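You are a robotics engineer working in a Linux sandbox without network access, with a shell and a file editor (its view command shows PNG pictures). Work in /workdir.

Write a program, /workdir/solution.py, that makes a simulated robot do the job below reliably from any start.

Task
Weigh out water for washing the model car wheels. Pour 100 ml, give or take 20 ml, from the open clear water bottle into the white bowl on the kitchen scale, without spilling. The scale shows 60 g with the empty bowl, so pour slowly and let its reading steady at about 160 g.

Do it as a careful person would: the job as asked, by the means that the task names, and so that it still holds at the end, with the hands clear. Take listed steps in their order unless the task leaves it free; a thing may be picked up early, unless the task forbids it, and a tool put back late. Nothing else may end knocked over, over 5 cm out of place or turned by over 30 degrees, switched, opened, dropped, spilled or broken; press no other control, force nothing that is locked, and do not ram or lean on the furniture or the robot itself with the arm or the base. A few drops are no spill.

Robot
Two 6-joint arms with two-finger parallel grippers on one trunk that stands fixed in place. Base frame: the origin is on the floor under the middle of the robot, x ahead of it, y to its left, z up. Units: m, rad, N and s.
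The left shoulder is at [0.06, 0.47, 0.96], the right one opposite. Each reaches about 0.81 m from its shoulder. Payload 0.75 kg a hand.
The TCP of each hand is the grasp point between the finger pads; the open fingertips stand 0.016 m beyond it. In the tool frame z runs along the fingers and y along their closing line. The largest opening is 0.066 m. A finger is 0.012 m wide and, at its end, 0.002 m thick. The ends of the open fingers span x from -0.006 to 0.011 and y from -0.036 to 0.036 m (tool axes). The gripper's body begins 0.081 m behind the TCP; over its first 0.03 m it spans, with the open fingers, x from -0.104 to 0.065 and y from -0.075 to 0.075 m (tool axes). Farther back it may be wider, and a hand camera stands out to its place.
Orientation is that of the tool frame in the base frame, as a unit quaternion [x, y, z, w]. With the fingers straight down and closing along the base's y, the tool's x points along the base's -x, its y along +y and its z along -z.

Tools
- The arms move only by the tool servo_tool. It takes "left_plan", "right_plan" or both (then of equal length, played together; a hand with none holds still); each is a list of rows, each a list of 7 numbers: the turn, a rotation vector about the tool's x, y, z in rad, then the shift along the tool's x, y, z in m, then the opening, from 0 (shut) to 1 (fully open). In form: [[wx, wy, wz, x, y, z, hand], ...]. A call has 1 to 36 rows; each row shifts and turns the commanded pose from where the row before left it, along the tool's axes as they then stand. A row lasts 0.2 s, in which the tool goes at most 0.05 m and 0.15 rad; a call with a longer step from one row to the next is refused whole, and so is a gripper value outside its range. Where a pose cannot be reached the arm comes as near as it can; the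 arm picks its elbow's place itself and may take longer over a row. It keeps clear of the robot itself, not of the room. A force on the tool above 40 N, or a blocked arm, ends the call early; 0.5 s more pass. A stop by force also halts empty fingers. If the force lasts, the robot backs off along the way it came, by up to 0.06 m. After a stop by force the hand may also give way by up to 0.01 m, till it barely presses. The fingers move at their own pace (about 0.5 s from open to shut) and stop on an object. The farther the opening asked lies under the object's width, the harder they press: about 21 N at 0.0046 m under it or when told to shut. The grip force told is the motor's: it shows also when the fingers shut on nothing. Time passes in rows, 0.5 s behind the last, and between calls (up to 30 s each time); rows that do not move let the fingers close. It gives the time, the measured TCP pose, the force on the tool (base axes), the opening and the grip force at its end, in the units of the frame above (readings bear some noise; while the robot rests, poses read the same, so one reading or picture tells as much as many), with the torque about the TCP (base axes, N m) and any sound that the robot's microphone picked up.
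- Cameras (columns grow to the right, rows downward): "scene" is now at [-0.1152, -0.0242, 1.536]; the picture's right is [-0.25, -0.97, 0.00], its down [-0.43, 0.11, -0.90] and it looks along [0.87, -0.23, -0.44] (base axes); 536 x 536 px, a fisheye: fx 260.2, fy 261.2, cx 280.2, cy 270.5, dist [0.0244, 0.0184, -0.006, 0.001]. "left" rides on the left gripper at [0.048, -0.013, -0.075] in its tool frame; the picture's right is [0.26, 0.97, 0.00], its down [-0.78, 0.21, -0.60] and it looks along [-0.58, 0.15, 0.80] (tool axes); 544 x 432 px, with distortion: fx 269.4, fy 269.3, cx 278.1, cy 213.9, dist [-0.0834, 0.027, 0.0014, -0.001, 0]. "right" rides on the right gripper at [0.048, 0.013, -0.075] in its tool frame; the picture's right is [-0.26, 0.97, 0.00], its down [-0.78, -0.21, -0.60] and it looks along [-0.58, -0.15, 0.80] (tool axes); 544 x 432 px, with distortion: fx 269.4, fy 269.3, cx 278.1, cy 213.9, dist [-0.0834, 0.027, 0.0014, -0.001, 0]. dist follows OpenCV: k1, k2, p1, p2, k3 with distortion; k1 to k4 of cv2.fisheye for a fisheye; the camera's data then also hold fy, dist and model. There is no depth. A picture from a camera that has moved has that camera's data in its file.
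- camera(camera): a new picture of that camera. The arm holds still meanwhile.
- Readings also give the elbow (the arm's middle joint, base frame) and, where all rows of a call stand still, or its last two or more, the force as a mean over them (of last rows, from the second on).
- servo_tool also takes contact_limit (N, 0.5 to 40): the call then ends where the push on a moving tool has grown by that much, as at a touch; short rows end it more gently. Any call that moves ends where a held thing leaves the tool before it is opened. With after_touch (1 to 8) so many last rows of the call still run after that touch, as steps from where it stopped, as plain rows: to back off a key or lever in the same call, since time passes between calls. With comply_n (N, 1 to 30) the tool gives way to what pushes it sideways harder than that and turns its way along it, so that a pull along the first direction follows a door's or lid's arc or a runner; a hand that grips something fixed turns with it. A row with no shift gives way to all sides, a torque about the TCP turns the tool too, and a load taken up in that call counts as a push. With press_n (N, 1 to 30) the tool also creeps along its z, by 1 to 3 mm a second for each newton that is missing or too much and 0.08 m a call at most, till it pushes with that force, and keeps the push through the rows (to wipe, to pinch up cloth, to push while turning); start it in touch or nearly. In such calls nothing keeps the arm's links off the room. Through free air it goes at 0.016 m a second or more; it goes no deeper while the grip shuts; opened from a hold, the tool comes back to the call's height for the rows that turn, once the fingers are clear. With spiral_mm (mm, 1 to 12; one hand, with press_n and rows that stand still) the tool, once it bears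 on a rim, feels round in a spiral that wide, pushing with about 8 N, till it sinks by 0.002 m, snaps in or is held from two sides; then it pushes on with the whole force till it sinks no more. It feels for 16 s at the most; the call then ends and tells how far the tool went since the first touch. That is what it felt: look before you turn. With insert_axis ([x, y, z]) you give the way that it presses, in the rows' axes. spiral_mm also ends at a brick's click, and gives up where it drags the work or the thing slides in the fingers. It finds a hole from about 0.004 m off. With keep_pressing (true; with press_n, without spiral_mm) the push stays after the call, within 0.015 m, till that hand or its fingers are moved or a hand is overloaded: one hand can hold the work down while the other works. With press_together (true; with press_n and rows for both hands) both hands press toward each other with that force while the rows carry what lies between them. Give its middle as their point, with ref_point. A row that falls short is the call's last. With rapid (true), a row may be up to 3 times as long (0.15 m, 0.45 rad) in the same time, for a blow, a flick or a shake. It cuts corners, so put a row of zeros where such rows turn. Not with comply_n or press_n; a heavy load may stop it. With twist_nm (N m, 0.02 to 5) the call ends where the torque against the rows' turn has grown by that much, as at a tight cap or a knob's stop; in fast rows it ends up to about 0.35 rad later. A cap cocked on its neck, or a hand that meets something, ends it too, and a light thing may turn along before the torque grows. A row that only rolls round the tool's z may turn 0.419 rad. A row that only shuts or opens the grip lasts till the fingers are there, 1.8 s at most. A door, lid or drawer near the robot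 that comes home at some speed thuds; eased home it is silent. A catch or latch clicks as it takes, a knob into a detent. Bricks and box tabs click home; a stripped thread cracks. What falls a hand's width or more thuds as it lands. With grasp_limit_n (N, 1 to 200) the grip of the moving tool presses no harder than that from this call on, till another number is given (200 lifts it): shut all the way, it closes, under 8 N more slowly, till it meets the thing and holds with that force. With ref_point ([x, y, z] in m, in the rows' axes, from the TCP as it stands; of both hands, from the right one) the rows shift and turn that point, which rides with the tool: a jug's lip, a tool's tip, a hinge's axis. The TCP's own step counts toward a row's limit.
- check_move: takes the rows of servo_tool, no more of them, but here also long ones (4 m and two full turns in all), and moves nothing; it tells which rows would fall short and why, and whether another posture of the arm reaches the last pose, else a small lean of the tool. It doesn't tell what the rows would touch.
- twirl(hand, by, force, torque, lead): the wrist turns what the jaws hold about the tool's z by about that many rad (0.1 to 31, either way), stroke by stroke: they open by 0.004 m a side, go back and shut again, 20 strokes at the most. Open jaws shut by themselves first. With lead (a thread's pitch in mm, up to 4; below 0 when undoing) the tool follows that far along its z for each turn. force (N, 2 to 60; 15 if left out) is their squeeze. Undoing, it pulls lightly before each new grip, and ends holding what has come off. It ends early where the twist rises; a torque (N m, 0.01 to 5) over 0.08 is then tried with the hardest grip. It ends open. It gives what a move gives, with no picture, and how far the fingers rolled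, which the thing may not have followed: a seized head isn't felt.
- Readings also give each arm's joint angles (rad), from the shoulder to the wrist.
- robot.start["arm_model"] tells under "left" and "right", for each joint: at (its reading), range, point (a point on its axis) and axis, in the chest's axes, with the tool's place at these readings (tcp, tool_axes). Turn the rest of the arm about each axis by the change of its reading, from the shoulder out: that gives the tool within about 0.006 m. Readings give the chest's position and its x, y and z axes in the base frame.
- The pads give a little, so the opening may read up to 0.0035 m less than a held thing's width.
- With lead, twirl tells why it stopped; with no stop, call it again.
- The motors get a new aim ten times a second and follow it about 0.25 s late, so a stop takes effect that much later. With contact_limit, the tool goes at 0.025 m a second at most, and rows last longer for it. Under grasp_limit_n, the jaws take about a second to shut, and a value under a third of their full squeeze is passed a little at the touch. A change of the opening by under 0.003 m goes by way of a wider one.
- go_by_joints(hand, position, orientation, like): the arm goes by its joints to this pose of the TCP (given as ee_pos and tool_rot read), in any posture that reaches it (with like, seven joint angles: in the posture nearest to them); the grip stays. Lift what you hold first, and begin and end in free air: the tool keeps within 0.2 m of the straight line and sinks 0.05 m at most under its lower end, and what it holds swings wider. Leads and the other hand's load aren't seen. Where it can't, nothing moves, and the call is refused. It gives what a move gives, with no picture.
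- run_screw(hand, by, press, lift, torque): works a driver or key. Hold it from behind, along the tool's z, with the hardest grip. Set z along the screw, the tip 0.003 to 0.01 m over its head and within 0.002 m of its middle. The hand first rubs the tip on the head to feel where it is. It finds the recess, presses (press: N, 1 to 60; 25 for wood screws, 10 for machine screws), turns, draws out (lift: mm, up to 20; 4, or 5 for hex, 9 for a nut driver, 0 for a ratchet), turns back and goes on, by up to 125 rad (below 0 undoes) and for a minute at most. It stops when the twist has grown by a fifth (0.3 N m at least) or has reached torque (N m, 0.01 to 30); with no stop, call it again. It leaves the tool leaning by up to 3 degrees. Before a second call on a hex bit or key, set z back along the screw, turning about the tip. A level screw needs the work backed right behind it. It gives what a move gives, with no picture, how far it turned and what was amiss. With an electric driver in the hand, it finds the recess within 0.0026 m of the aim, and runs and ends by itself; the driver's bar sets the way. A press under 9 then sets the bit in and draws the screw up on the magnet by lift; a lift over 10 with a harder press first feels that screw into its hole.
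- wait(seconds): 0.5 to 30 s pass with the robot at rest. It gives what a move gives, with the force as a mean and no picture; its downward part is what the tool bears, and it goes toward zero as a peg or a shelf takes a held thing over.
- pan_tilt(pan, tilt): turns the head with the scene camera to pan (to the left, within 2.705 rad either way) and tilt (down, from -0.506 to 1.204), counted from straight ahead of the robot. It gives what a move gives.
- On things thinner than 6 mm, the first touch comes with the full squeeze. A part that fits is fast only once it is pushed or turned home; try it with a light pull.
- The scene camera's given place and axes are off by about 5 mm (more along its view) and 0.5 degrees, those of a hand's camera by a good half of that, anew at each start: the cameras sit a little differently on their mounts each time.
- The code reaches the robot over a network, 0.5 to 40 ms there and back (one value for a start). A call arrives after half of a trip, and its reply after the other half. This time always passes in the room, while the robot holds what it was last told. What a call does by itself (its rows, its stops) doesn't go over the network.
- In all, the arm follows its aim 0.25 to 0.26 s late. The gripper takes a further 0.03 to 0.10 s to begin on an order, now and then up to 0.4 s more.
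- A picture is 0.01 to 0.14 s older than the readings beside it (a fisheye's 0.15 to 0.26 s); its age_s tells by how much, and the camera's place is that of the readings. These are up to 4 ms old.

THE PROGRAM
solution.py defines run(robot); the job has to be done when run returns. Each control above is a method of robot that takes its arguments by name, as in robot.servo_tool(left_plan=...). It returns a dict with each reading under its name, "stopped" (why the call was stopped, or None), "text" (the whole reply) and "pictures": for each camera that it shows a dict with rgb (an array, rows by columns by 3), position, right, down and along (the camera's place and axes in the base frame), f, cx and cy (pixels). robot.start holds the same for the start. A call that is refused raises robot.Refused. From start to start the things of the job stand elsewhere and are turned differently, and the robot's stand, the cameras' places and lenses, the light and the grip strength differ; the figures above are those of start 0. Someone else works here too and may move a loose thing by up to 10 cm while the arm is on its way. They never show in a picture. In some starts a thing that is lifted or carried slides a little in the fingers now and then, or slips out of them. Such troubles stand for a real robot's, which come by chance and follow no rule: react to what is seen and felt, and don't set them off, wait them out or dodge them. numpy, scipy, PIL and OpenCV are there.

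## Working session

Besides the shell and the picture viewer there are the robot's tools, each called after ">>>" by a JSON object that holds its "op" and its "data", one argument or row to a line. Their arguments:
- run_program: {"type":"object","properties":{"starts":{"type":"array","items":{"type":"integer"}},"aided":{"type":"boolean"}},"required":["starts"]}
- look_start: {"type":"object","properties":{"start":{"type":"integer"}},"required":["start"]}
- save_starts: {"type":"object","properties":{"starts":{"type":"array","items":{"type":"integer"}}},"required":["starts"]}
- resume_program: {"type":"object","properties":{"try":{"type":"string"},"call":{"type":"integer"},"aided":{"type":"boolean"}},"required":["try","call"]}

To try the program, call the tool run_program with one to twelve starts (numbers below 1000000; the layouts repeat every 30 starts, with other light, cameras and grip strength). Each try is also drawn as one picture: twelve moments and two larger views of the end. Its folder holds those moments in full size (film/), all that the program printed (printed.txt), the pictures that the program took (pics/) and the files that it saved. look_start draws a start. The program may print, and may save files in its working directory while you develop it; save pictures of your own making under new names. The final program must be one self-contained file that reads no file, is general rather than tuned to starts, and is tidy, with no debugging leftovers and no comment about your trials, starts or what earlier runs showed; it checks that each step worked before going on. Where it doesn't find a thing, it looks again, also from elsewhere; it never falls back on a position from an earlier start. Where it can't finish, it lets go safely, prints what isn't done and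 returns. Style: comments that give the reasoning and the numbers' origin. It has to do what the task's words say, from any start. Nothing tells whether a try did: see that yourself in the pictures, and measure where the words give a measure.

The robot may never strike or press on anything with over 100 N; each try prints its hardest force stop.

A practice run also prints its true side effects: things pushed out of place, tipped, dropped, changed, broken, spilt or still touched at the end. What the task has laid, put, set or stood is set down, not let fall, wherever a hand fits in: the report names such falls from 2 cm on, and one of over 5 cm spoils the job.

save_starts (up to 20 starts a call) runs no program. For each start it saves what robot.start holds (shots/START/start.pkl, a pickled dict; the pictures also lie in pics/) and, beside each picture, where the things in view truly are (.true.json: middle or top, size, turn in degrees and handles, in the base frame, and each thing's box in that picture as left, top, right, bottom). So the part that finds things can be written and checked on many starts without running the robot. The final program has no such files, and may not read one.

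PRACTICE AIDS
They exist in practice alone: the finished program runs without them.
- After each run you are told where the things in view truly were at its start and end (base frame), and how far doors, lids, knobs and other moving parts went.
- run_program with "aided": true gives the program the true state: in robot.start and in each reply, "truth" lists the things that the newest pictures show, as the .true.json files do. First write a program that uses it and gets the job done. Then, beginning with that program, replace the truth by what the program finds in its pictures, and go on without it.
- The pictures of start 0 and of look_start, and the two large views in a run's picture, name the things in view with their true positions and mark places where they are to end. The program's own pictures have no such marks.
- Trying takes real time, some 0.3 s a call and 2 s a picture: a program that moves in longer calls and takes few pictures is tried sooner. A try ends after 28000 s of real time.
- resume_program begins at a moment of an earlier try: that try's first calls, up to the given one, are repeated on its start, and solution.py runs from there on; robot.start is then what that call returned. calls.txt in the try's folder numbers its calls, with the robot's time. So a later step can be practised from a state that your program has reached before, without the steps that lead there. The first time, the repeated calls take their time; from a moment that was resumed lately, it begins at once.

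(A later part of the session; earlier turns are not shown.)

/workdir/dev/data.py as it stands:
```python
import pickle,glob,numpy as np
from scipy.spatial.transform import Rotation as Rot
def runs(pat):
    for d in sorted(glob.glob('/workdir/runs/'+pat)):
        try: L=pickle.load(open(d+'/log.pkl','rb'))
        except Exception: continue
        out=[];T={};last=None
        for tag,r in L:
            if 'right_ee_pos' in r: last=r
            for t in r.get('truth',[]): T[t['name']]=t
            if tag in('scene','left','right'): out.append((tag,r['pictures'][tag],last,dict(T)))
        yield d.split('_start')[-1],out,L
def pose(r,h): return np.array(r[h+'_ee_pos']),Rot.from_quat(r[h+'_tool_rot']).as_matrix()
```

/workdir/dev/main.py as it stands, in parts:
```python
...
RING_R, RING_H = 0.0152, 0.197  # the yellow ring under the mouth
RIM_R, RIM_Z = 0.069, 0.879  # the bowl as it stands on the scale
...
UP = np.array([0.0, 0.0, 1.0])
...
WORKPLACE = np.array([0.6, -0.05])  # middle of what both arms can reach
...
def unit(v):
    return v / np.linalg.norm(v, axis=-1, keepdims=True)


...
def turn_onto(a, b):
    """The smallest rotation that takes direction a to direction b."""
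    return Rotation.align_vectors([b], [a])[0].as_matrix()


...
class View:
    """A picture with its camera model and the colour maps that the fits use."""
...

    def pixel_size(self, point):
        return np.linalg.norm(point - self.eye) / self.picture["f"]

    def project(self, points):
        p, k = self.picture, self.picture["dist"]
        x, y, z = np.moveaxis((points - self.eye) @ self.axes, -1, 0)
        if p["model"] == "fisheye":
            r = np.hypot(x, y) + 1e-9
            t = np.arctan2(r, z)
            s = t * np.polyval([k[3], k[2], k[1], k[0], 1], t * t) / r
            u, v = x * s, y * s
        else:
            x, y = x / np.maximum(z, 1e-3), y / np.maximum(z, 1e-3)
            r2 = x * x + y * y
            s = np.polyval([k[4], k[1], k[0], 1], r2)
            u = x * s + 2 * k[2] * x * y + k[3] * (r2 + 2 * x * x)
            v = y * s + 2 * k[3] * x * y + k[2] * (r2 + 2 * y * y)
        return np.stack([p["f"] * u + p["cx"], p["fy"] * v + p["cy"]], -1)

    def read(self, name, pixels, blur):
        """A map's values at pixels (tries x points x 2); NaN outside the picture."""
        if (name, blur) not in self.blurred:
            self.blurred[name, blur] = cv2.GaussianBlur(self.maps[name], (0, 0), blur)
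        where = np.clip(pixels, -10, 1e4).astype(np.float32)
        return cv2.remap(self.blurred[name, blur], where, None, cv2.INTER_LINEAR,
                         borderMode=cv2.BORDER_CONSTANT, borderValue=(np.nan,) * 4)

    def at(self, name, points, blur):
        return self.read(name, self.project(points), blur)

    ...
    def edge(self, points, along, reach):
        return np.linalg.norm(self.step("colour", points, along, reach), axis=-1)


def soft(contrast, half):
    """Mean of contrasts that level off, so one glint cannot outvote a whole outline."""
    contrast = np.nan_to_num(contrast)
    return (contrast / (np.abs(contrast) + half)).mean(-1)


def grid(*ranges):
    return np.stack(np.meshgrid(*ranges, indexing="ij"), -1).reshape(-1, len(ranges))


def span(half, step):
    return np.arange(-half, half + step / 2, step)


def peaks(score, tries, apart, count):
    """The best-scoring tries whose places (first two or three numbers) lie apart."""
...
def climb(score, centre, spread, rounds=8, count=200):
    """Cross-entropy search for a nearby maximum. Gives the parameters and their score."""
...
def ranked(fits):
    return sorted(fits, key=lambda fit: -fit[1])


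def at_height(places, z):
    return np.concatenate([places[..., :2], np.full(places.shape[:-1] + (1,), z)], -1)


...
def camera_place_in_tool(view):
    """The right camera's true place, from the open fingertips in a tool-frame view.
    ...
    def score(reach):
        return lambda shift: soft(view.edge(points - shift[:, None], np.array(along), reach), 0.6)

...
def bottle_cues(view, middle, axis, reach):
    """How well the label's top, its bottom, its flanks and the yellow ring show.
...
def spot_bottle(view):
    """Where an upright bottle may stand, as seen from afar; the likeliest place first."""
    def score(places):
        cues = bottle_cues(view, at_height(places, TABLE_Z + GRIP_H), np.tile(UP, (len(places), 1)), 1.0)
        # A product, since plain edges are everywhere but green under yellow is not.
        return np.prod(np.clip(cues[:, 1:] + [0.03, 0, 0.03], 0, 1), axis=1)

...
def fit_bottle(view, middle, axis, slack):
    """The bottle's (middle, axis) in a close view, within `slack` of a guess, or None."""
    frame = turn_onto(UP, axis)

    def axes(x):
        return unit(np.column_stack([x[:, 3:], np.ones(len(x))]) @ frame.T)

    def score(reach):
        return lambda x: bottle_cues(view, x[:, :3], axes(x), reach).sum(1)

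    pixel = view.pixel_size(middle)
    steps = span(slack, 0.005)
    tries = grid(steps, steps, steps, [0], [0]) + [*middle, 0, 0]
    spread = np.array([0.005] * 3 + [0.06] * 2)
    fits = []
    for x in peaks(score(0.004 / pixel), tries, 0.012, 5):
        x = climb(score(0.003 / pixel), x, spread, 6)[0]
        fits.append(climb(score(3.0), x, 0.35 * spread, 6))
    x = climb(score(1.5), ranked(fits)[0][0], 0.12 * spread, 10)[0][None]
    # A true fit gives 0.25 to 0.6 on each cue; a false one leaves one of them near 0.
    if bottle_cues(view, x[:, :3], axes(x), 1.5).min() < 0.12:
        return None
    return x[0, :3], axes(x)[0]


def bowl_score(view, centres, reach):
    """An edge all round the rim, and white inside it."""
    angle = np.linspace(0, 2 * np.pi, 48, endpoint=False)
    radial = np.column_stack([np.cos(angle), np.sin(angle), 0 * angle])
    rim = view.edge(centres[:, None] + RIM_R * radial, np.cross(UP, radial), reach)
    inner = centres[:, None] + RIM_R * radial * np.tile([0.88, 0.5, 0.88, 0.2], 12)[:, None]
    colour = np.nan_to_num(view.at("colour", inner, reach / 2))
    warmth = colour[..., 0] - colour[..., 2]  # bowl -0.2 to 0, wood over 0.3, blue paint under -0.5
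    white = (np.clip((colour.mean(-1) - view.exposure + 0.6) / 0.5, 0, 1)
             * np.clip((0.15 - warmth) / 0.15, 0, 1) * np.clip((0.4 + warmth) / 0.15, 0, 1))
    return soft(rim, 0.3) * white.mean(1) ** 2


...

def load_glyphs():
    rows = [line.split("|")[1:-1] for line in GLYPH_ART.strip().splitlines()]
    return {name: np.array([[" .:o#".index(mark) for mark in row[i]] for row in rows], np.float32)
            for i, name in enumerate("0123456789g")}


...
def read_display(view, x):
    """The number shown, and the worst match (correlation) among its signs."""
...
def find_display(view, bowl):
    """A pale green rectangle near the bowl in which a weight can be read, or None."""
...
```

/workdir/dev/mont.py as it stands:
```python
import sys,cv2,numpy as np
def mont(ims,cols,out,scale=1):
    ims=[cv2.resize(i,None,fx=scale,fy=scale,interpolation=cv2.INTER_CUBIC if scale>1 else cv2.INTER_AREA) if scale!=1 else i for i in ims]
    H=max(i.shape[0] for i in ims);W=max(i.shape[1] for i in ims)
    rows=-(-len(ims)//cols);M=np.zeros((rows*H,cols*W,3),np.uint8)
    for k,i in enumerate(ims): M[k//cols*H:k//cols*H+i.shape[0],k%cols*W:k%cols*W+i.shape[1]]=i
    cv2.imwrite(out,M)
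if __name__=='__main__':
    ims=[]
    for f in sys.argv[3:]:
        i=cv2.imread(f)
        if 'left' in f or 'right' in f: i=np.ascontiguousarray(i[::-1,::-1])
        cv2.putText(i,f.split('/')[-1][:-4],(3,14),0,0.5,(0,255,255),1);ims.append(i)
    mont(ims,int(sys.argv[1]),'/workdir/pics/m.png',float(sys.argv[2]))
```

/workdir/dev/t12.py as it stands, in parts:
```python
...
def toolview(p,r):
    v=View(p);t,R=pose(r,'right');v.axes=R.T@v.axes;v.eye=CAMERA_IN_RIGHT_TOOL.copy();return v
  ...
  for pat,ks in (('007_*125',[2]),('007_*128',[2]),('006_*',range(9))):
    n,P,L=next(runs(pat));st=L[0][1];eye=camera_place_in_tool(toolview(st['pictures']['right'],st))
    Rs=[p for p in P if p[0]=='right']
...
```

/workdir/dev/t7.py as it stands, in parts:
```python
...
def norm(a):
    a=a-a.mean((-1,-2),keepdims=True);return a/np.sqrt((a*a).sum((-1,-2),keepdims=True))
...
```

View /workdir/pics/m.png

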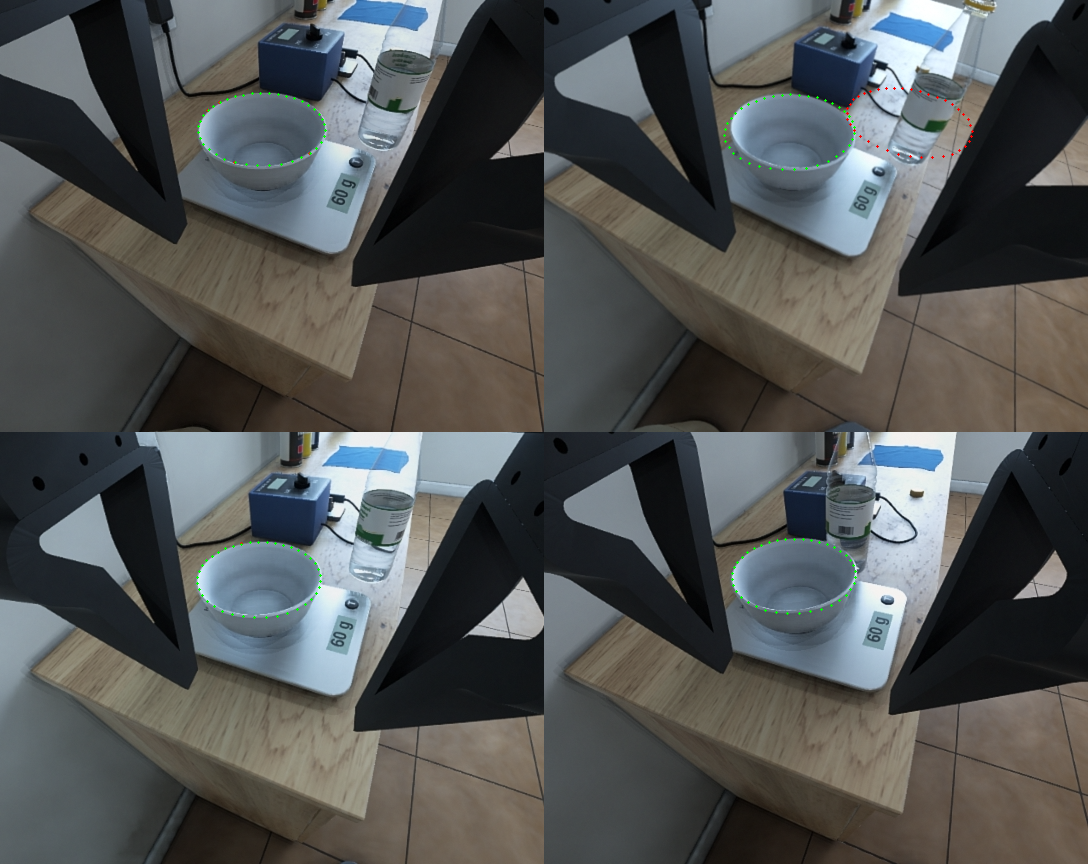

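```bash
cd /workdir/dev; sed -i "s|st=L\[0\]\[1\];eye|st=L[0][1] if pat[2]=='7' else pickle.load(open('../shots/0/start.pkl','rb'));eye|" t12.py; python3 t12.py
```

```text
125 2 [ 3.1  1.8 58.9] (array([ 7.3, 24.8, 58.6]), array([ 2.2, -0. ]), array([[34. , 44.7, 55.6, 47.8]], dtype=float32))
128 2 [ 3.3  1.7 58.9] (array([-15.9,   2.1,  59.3]), array([ 1. , -5.8]), array([[30.2, 28.4, 24.8, 39.6]], dtype=float32))
0 0 [-0.8 -1.8 49. ] (array([ 1.3,  1.7, 48.8]), array([ 1.2, -0. ]), array([[47.1, 45.3, 53.6, 47.7]], dtype=float32))
0 1 [0. 0. 0.] (array([0.8, 0.4, 2.8]), array([-0.2,  0.2]), array([[31.2, 43.8, 68.9, 42.4]], dtype=float32))
0 2 [0. 0. 0.] (array([1.3, 0.4, 2.8]), array([-0.3, -1.2]), array([[33.4, 43.7, 68.7, 45.8]], dtype=float32))
0 3 [0. 0. 0.] (array([1.2, 0.3, 2.8]), array([-0.4, -1.4]), array([[34.7, 43.2, 70.6, 45.3]], dtype=float32))
0 4 [0. 0. 0.] (array([6.7, 0.1, 1.2]), array([-0. , -4.2]), array([[62.7, 64.7, 64. , 58.1]], dtype=float32))
```

View /workdir/pics/m.png

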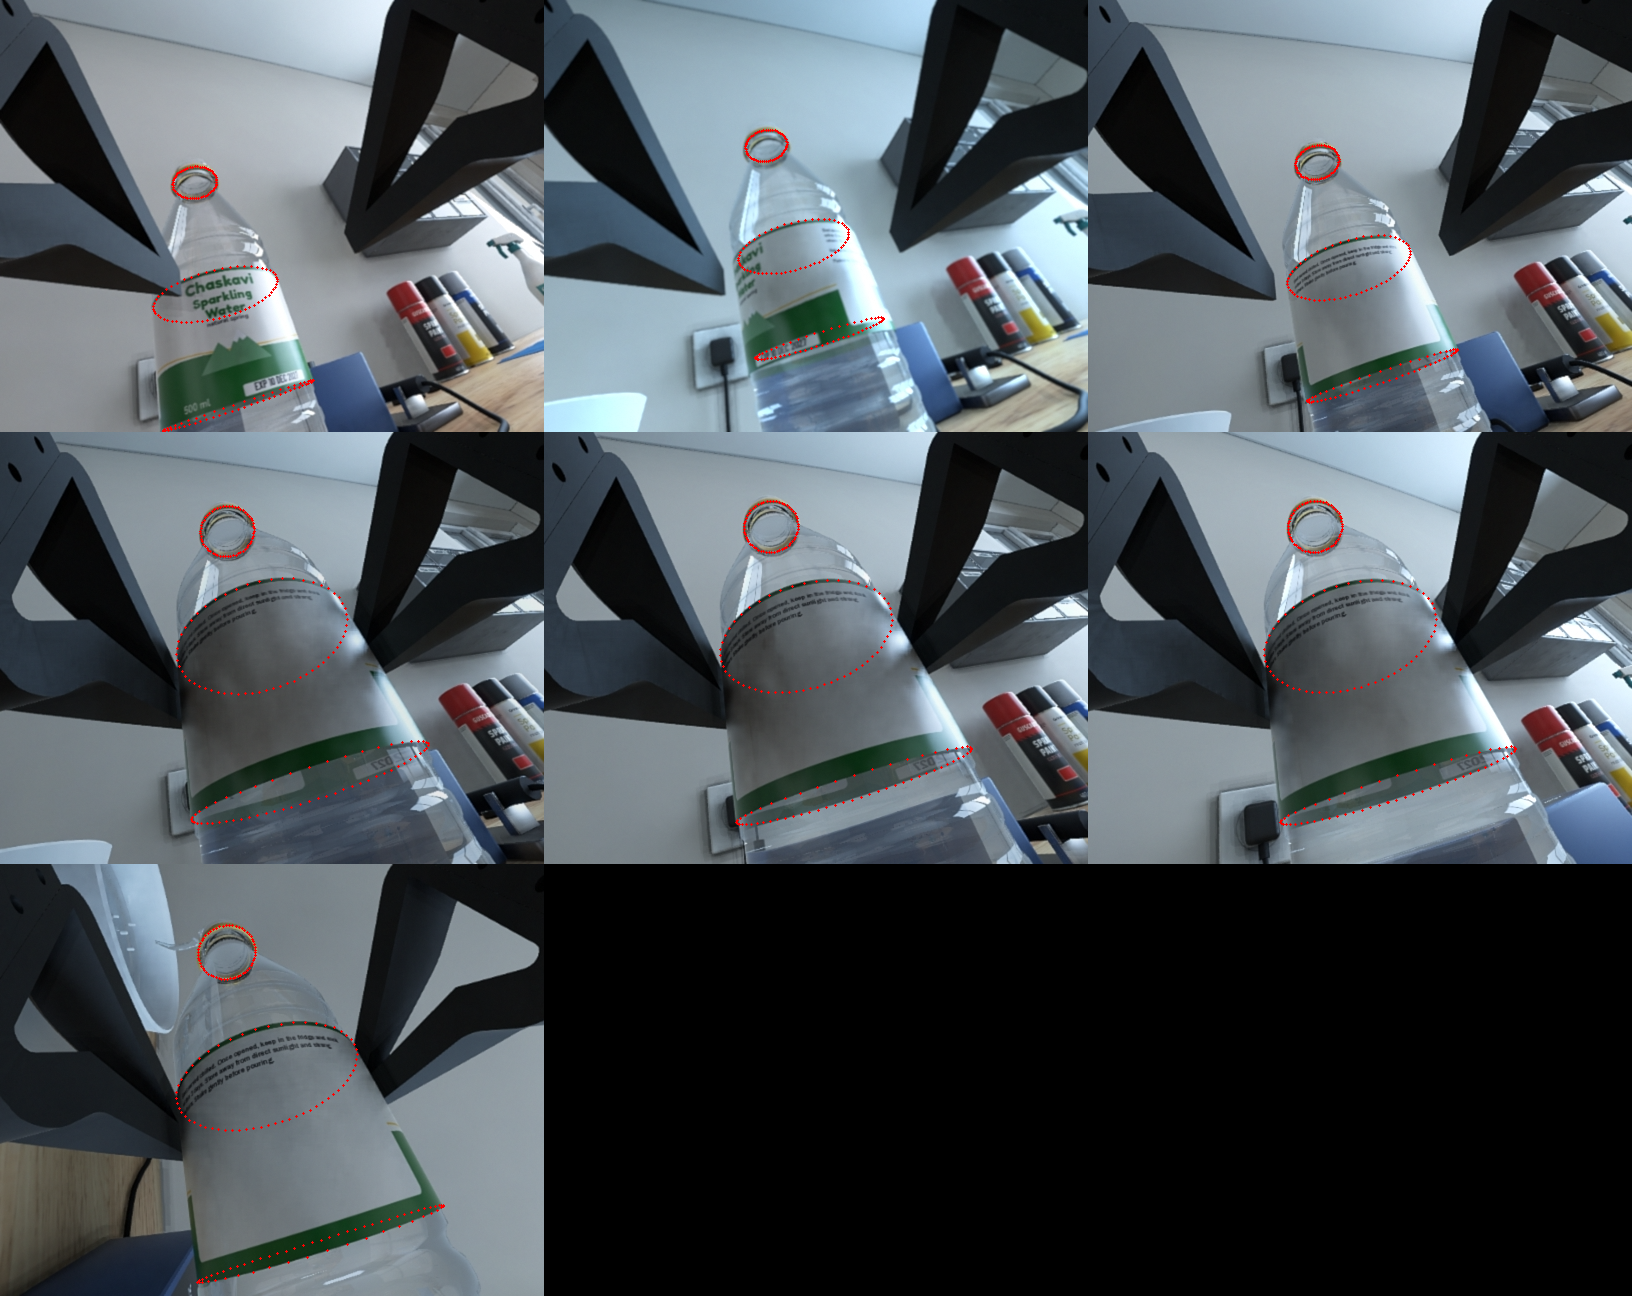

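```bash
cd /workdir/dev; cat > t13.py <<'E'
from t12 import *
import time,sys
from multiprocessing import Pool
def one(a):
    n,P,L=a;rng=np.random.default_rng(1)
    st=L[0][1];eye=camera_place_in_tool(toolview(st['pictures']['right'],st));out=[]
    for tag,p,r,T in [p for p in P if p[0]=='right'][:4]:
        v=toolview(p,r);v.eye=eye;t,R=pose(r,'right');B=np.array(T['water bottle']['centre']);B[2]=0.9
        g=R.T@(B-t);F=[]
        for k in range(6):
            f=fit_bottle(v,g+rng.normal(0,0.003,3),unit(R.T@UP+rng.normal(0,0.02,3)),0.045)
            F.append(np.r_[f[0]*1000,np.degrees(f[1][1:]),bottle_cues(v,f[0][None],f[1][None],1.5).sum()*100] if f else np.full(6,np.nan))
        F=np.array(F);best=F[np.nanargmax(F[:,5])]
        out.append((n,best,np.abs(F-best).max(0)))
    return out
if __name__=='__main__':
    cv2.setNumThreads(1);t0=time.time()
    for o in Pool(4).map(one,list(runs('007_*'))):
        for x in o: print(*x)
    print(time.time()-t0)
E
nproc; OMP_NUM_THREADS=1 python3 t13.py
```

```text
2
120 [ 11.7   0.8 176.4   0.7   0.9 191. ] [0.1 0.1 0.5 0.1 0.2 0.6]
120 [  4.1   5.4 108.    1.1  -0.4 196.6] [0.2 0.  0.4 0.  0.4 1.1]
120 [  6.7   2.6  58.    0.9   0.2 192.1] [0.  0.  0.  0.  0.1 0. ]
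120 [  6.5   3.4  55.4   0.9   0.1 194.1] [0.1 0.  0.1 0.  0.1 0. ]
121 [-17.8  15.4 161.2  -2.2  -2.2 166.4] [0.4 0.1 0.9 0.1 0.3 1.1]
121 [-20.9  16.4  93.1  -1.4  -4.1 169.3] [0.1 0.  0.1 0.  0.  0.1]
121 [-12.2  14.2  45.8  -1.1  -3.8 171. ] [0. 0. 0. 0. 0. 0.]
121 [-13.1  13.8  44.3  -1.   -4.  167.4] [0. 0. 0. 0. 0. 0.]
122 [  8.7 -19.8 174.4  -0.8   0.6 181.5] [0.2 0.1 0.6 0.1 0.4 1.1]
122 [  6.2 -14.8 106.1  -0.5  -0.5 196.2] [0.1 0.  0.2 0.  0.1 0.2]
122 [  5.6 -12.1  56.8  -0.   -0.2 197.3] [0. 0. 0. 0. 0. 0.]
122 [  4.7 -10.   55.1   0.   -0.2 195.5] [0.1 0.  0.1 0.1 0.1 0.2]
123 [  0.7  -1.9 173.4   0.4  -1.3 166.9] [0.1 0.  0.3 0.1 0.1 0.4]
123 [  0.2  -1.1 104.    0.2  -1.4 179.5] [0.2 0.1 0.5 0.1 0.2 0.8]
123 [  1.3  -0.4  53.4   0.4  -1.4 185.3] [0.  0.  0.1 0.  0.  0. ]
123 [  0.3   0.1  51.7   0.8  -1.4 181.8] [0. 0. 0. 0. 0. 0.]
124 [ -8.    2.9 168.   -0.5  -1.8 158.8] [0.1 0.1 0.3 0.1 0.3 0.8]
124 [ -8.    0.6  98.2  -0.1  -3.  164.2] [0.1 0.  0.1 0.  0.1 0.1]
124 [ -7.4   4.2  49.6   0.2  -2.6 173.5] [0.1 0.  0.1 0.  0.1 0. ]
124 [ -9.2   4.5  49.9  -0.1  -2.7 171.9] [0.  0.  0.1 0.  0.  0. ]
125 [ 12.5  30.4 177.5   0.5   0.4 176.6] [0.  0.1 0.1 0.1 0.1 0. ]
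125 [ 11.5  25.4 106.8   1.6   0.9 185.8] [0.2 0.7 0.3 0.4 0.1 3. ]
125 [  4.9  25.4  68.1   1.9  -4.8 131. ] [0.  0.  0.1 0.  0.  0. ]
125 [  8.6  25.1  55.5   2.1   0.5 176.2] [ 6.1  1.2  8.9  0.1  2.4 54.7]
126 [  3.5 -10.2 174.5   0.2  -0.2 179.6] [0.3 0.1 0.8 0.1 0.6 1.8]
126 [  0.3  -7.6 106.2   0.7  -1.2 185.3] [0.2 0.  0.5 0.2 0.2 0.7]
126 [  2.1  -6.5  55.1   0.7  -0.5 184.6] [0.  0.  0.  0.  0.  0.1]
126 [  2.   -2.3  53.8   0.7  -0.4 186. ] [0. 0. 0. 0. 0. 0.]
127 [ -0.4 -35.2 172.    2.   -1.2 171.1] [0.3 0.2 0.5 0.1 0.3 0.2]
127 [ -1.3 -29.3 102.2   2.2  -1.3 174.7] [0.1 0.  0.1 0.1 0.1 0. ]
127 [ -0.7 -24.8  52.8   1.6  -1.  172. ] [0.  0.  0.1 0.  0.  0. ]
127 [ -1.2 -22.1  51.9   1.8  -1.  169.8] [0.  0.  0.1 0.  0.  0. ]
128 [ -7.8   0.  166.9   0.8  -2.2 154.5] [0.2 0.1 0.6 0.1 0.2 0.7]
128 [ -5.6  -0.4  98.3   1.4  -2.2 161.5] [0.1 0.1 0.2 0.  0.1 0.3]
128 [-16.    2.1  59.4   1.1  -5.9 123.1] [nan nan nan nan nan nan]
128 [-15.5   3.4  57.7   1.5  -5.7 126.9] [nan nan nan nan nan nan]
129 [  4.3  12.9 171.4  -0.6  -0.2 206.8] [0.1 0.1 0.5 0.1 0.2 0.8]
129 [ -0.2  11.6 102.8   0.7  -1.  211.5] [0.1 0.1 0.1 0.1 0.1 0.1]
129 [  2.7  10.6  54.9   0.5  -0.6 215.3] [0.  0.  0.  0.  0.  0.1]
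129 [  1.9  12.1  53.3   0.5  -0.6 211. ] [0. 0. 0. 0. 0. 0.]
130 [  0.6  -8.4 171.9   0.8  -0.8 165.7] [0.2 0.1 0.4 0.  0.4 0.3]
130 [  1.   -7.  103.6   1.2  -1.4 189.5] [0.2 0.1 0.4 0.  0.1 0.4]
130 [  1.2  -4.   52.5   1.4  -0.7 192. ] [0. 0. 0. 0. 0. 0.]
130 [  0.1  -2.9  50.9   1.4  -0.8 192.8] [0. 0. 0. 0. 0. 0.]
131 [  6.4  17.3 174.    3.   -0.1 218.3] [0.1 0.1 0.3 0.1 0.2 0.5]
131 [  4.2  14.3 106.    3.6  -0.9 213.4] [0.1 0.  0.3 0.  0.1 0.2]
131 [  5.1  12.4  56.8   3.5  -0.6 206.3] [0.1 0.  0.2 0.  0.1 0.2]
131 [  4.2  16.2  55.5   3.5  -0.4 201.9] [0.  0.  0.1 0.  0.  0. ]
69.2558524608612
```

```bash
cd /workdir/dev; cat > t14.py <<'E'
from t12 import *
for pat,g in (('007_*125',[8,25,57]),('007_*128',[-6,2,50])):
    n,P,L=next(runs(pat));st=L[0][1];eye=camera_place_in_tool(toolview(st['pictures']['right'],st))
    tag,p,r,T=[p for p in P if p[0]=='right'][2];v=toolview(p,r);v.eye=eye
    frame=turn_onto(UP,np.array([-1.,0,0]))
    ax=lambda x:unit(np.column_stack([x[:, 3:], np.ones(len(x))]) @ frame.T)
    for reach in (1.5,3,6,9):
        x,q=climb(lambda x:bottle_cues(v,x[:,:3],ax(x),reach).sum(1),np.r_[np.array(g)/1000,0,0],[0.002]*3+[0.02]*2,12)
        print(n,reach,x[:3]*1000,np.degrees(ax(x[None])[0,1:]),bottle_cues(v,x[None,:3],ax(x[None]),reach)*100,q)
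    print(0.004/v.pixel_size(np.array(g)/1000))
E
python3 t14.py
```

```text
125 1.5 [ 7.3 24.8 58.6] [ 2.2 -0. ] [[34.  44.7 55.6 47.8]] 1.8206695
125 3 [ 7.5 24.4 57.9] [ 2.1 -0.1] [[28.4 47.5 58.3 41. ]] 1.7520049
125 6 [ 8.2 24.6 56.2] [1.6 0.8] [[19.5 38.6 60.2 33. ]] 1.5127428
125 9 [ 4.6 24.6 63.6] [ 2.6 -1.8] [[20.9 43.8 63.9 28.1]] 1.5673927
7.6420820404541505
128 1.5 [-7.  3. 49.] [ 0.8 -2.9] [[32.3 36.3 56.3 40.3]] 1.6520172
128 3 [-6.5  3.1 47.9] [ 0.8 -2.6] [[27.7 31.4 64.  35.4]] 1.5855622
128 6 [-9.1  2.8 49.6] [-1.1 -2.7] [[20.4 30.  66.6 24.3]] 1.4125574
128 9 [-9.4  2.2 50.1] [-0.4 -3.2] [[16.7 35.8 67.  21.6]] 1.4112211
7.800250964088086
```

```bash
cd /workdir/dev; python3 - <<'E'
s=open('main.py').read()
old=s[s.index("    pixel = view.pixel_size(middle)\n"):s.index("    # A true fit gives 0.25 to 0.6")]
new='''    # The label's top line is so thin that a blur of over 4 px would wipe it out.
    steps = span(slack, min(0.005, slack / 6))
    tries = grid(steps, steps, steps, [0], [0]) + [*middle, 0, 0]
    spread = np.array([0.004] * 3 + [0.05] * 2)
    fits = []
    for x in [[*middle, 0, 0]] + peaks(score(4.0), tries, 0.008, 6):
        x = climb(score(3.0), x, spread, 7)[0]
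        fits.append(climb(score(1.5), x, 0.3 * spread, 5))
    x = climb(score(1.5), ranked(fits)[0][0], 0.15 * spread, 10)[0][None]
'''
s=s.replace(old,new)
old=s[s.index("    def pixel_size(self"):s.index("    def project(self")]
s=s.replace(old,'')
open('main.py','w').write(s)
E
sed -i 's/rng.normal(0,0.003,3)/rng.normal(0,0.008,3)/; s/Pool(4)/Pool(2)/' t13.py; OMP_NUM_THREADS=1 python3 t13.py | awk -F'[][]' '{print $1,$2,"|",$4}' | awk '{m=0;for(i=9;i<=11;i++) if($i>m||$i=="nan")m=$i; if(m>0.6||m=="nan"||NF<3) print}'
```

```text
121  -21.7  16.   94.2  -1.   -4.7 169.7 | 0.7 0.4 1.1 0.4 0.6 0.5
131    3.8  15.8  56.3   3.7  -0.8 202.  | 0.5 0.4 0.8 0.2 0.5 0.1
72.07226800918579  | 
```

```bash
cd /workdir/dev; python3 - <<'E'
s=open('main.py').read()
old=s[s.index("def bowl_score("):s.index("def load_glyphs")]
new='''def bowl_score(view, x, reach):
    """An edge all round the rim, and white inside it. x: rows of centre (3) and slope (2)."""
    angle = np.linspace(0, 2 * np.pi, 48, endpoint=False)
    normal = unit(np.column_stack([x[:, 3:], np.ones(len(x))]))[:, None]
    along = unit(np.cross(normal, np.column_stack([np.cos(angle), np.sin(angle), 0 * angle])))
    radius = RIM_R * np.cross(along, normal)
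    rim = view.edge(x[:, None, :3] + radius, along, reach)
    inner = x[:, None, :3] + radius * np.tile([0.88, 0.5, 0.88, 0.2], 12)[:, None]
    colour = np.nan_to_num(view.at("colour", inner, reach / 2))
    warmth = colour[..., 0] - colour[..., 2]  # bowl -0.2 to 0, wood over 0.3, blue paint under -0.5
    white = (np.clip((colour.mean(-1) - view.exposure + 0.6) / 0.5, 0, 1)
             * np.clip((0.15 - warmth) / 0.15, 0, 1) * np.clip((0.4 + warmth) / 0.15, 0, 1))
    return soft(rim, 0.3) * white.mean(1) ** 2


def spot_bowl(view):
    """The middle of the bowl's rim as seen from afar, or None."""
    def score(places):
        return bowl_score(view, np.pad(at_height(places, RIM_Z), ((0, 0), (0, 2))), 1.0)

    steps = span(0.3, 0.005)
    fits = [climb(score, place, [0.003] * 2, 5, 100)
            for place in peaks(score, grid(steps, steps) + WORKPLACE, 0.02, 4)]
    place, quality = ranked(fits)[0]
    # The bowl scores about 0.55, the scale's round corner 0.33.
    return at_height(place, RIM_Z) if quality > 0.42 else None


def fit_bowl(view, guess):
    """The rim's (centre, normal) in a close view, from its size and shape, or None."""
    def score(reach):
        return lambda x: bowl_score(view, x, reach)

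    steps = span(0.12, 0.008)
    tries = grid(steps, steps, span(0.032, 0.008), [0], [0]) + [*guess, 0, 0]
    spread = np.array([0.006] * 3 + [0.05] * 2)
    fits = []
    for x in peaks(score(5.0), tries, 0.015, 6):
        x = climb(score(3.0), x, spread)[0]
        fits.append(climb(score(1.5), x, 0.3 * spread))
    x, quality = ranked(fits)[0]
    return (x[:3], unit(np.array([*x[3:], 1]))) if quality > 0.48 else None


def fit_ring(view, guess, axis, slack):
    """The middle of the yellow ring, seen from the side of the mouth, or None."""
    angle = np.linspace(0, 2 * np.pi, 32, endpoint=False)
    radial = np.column_stack([np.cos(angle), np.sin(angle), 0 * angle]) @ turn_onto(UP, axis).T

    def score(blur):
        def of(centres):
            inner, ring, outer = (view.at("yellow", centres[:, None] + (RING_R + d) * radial, blur)
                                  for d in (-0.005, 0, 0.005))
            return soft(ring - (inner + outer) / 2, 0.15)
        return of

    steps = span(slack, 0.003)
    fits = [climb(score(0.7), centre, [0.003] * 3)
            for centre in peaks(score(1.5), grid(steps, steps, steps) + guess, 0.015, 3)]
    centre, quality = ranked(fits)[0]
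    return centre if quality > 0.25 else None


'''
s=s.replace(old,new)
open('main.py','w').write(s)
E
cat > t15.py <<'E'
from main import *
from data import *
import time
np.set_printoptions(precision=1,suppress=True,linewidth=200)
for n,P,L in runs('007_*'):
    tag,p,r,T=[p for p in P if p[0]=='left'][1];v=View(p);W=at_height(np.array(T['wash bowl']['centre']),RIM_Z)
    t0=time.time();c,nr=fit_bowl(v,W);t1=time.time();q=bowl_score(v,np.r_[c,nr[:2]/nr[2]][None],1.5)
    F=turn_onto(nr,UP);v.eye=W+F@(v.eye-c);v.axes=F@v.axes
    x=find_display(v,W)
    B=np.array(T['water bottle']['centre']);B[2]=0.9
    f=fit_bottle(v,B,UP,0.03)
    sc=[]
    for k in (1,2):
        bs=spot_bottle(View([p for p in P if p[0]=='scene'][k][1]));b0=spot_bottle(View([p for p in P if p[0]=='scene'][0][1]))[0]
        sc.append([round(np.linalg.norm(b-b0)*1000) for b in bs])
    print(n,(c-W)*1000,np.degrees(nr[:2]),q*100,'disp',(x[:2]-W[:2])*1000,np.degrees(x[2]).round(1),x[3:]*100,read_display(v,x)[1].round(2),'bottle',f and ((f[0]-B)*1000,np.degrees(f[1][:2])),round(t1-t0,1),sc)
E
python3 t15.py
```

```text
120 [  5.7 -11.8   4.5] [-1.   3.4] [70.4] disp [-78.9 -71.3] -46.9 [-5.3  0.1 -1.2] 0.93 bottle None 0.4 [[1], [0]]
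121 [ 0.   4.7 -1.9] [ 0.  -0.2] [69.7] disp [-79.1 -71.6] -46.7 [-6.   0.1 -0.9] 0.94 bottle None 0.4 [[0], [0]]
122 [ 1.1 -3.2  7.8] [-1.6  3.5] [70.1] disp [-74.8 -75.4] -45.1 [-4.9 -0.1 -1.7] 0.94 bottle None 0.4 [[0], [0]]
123 [ 4.1 -6.5 -3.1] [-1.6  2.3] [69.1] disp [-77.1 -73. ] -45.0 [-4.8  0.7 -0.2] 0.95 bottle None 0.5 [[1], [0]]
124 [ 4.3 -3.9  0.3] [-2.4  0.5] [67.8] disp [-78.9 -71.5] -46.5 [-5.7 -2.3  0.3] 0.93 bottle None 0.5 [[3], [3]]
125 [15.4  3.  -2.7] [-5.1 -4.2] [68.3] disp [-78.3 -73.4] -46.5 [-5.8  0.2 -1.6] 0.94 bottle (array([-8.6,  1.1,  0.8]), array([ 4.2, -2.6])) 0.4 [[0], [1]]
126 [  1.8  -2.  -11.8] [0.8 3.6] [68.1] disp [-74.5 -76.9] -43.1 [-4.9 -0.7  0.1] 0.95 bottle None 0.5 [[0], [0]]
127 [ 7.4  2.5 -2.9] [0.  4.4] [68.5] disp [-73.6 -76. ] -42.6 [-5.2 -1.5  1.7] 0.96 bottle None 0.4 [[0], [0]]
128 [  7.8 -13.    0.4] [-2.5  1.9] [68.6] disp [-79.9 -70.3] -47.3 [-6.2 -1.8 -1.2] 0.95 bottle None 0.4 [[0], [0]]
129 [-2.7  6.7 -5.8] [0.4 2.8] [67.2] disp [-73.8 -78.1] -42.8 [-6.2 -1.6  0.8] 0.96 bottle None 0.4 [[0], [0]]
130 [ 5.1 -4.2  3.5] [-2.4  0.4] [68.6] disp [-80.5 -70. ] -47.1 [-5.4 -0.7  0.5] 0.96 bottle None 0.3 [[0], [0]]
131 [ 8.5  5.2 -8.8] [1.2 3.6] [67.7] disp [-72.9 -77.6] -42.1 [-5.5  0.2 -1.3] 0.96 bottle None 0.4 [[0], [0]]
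```

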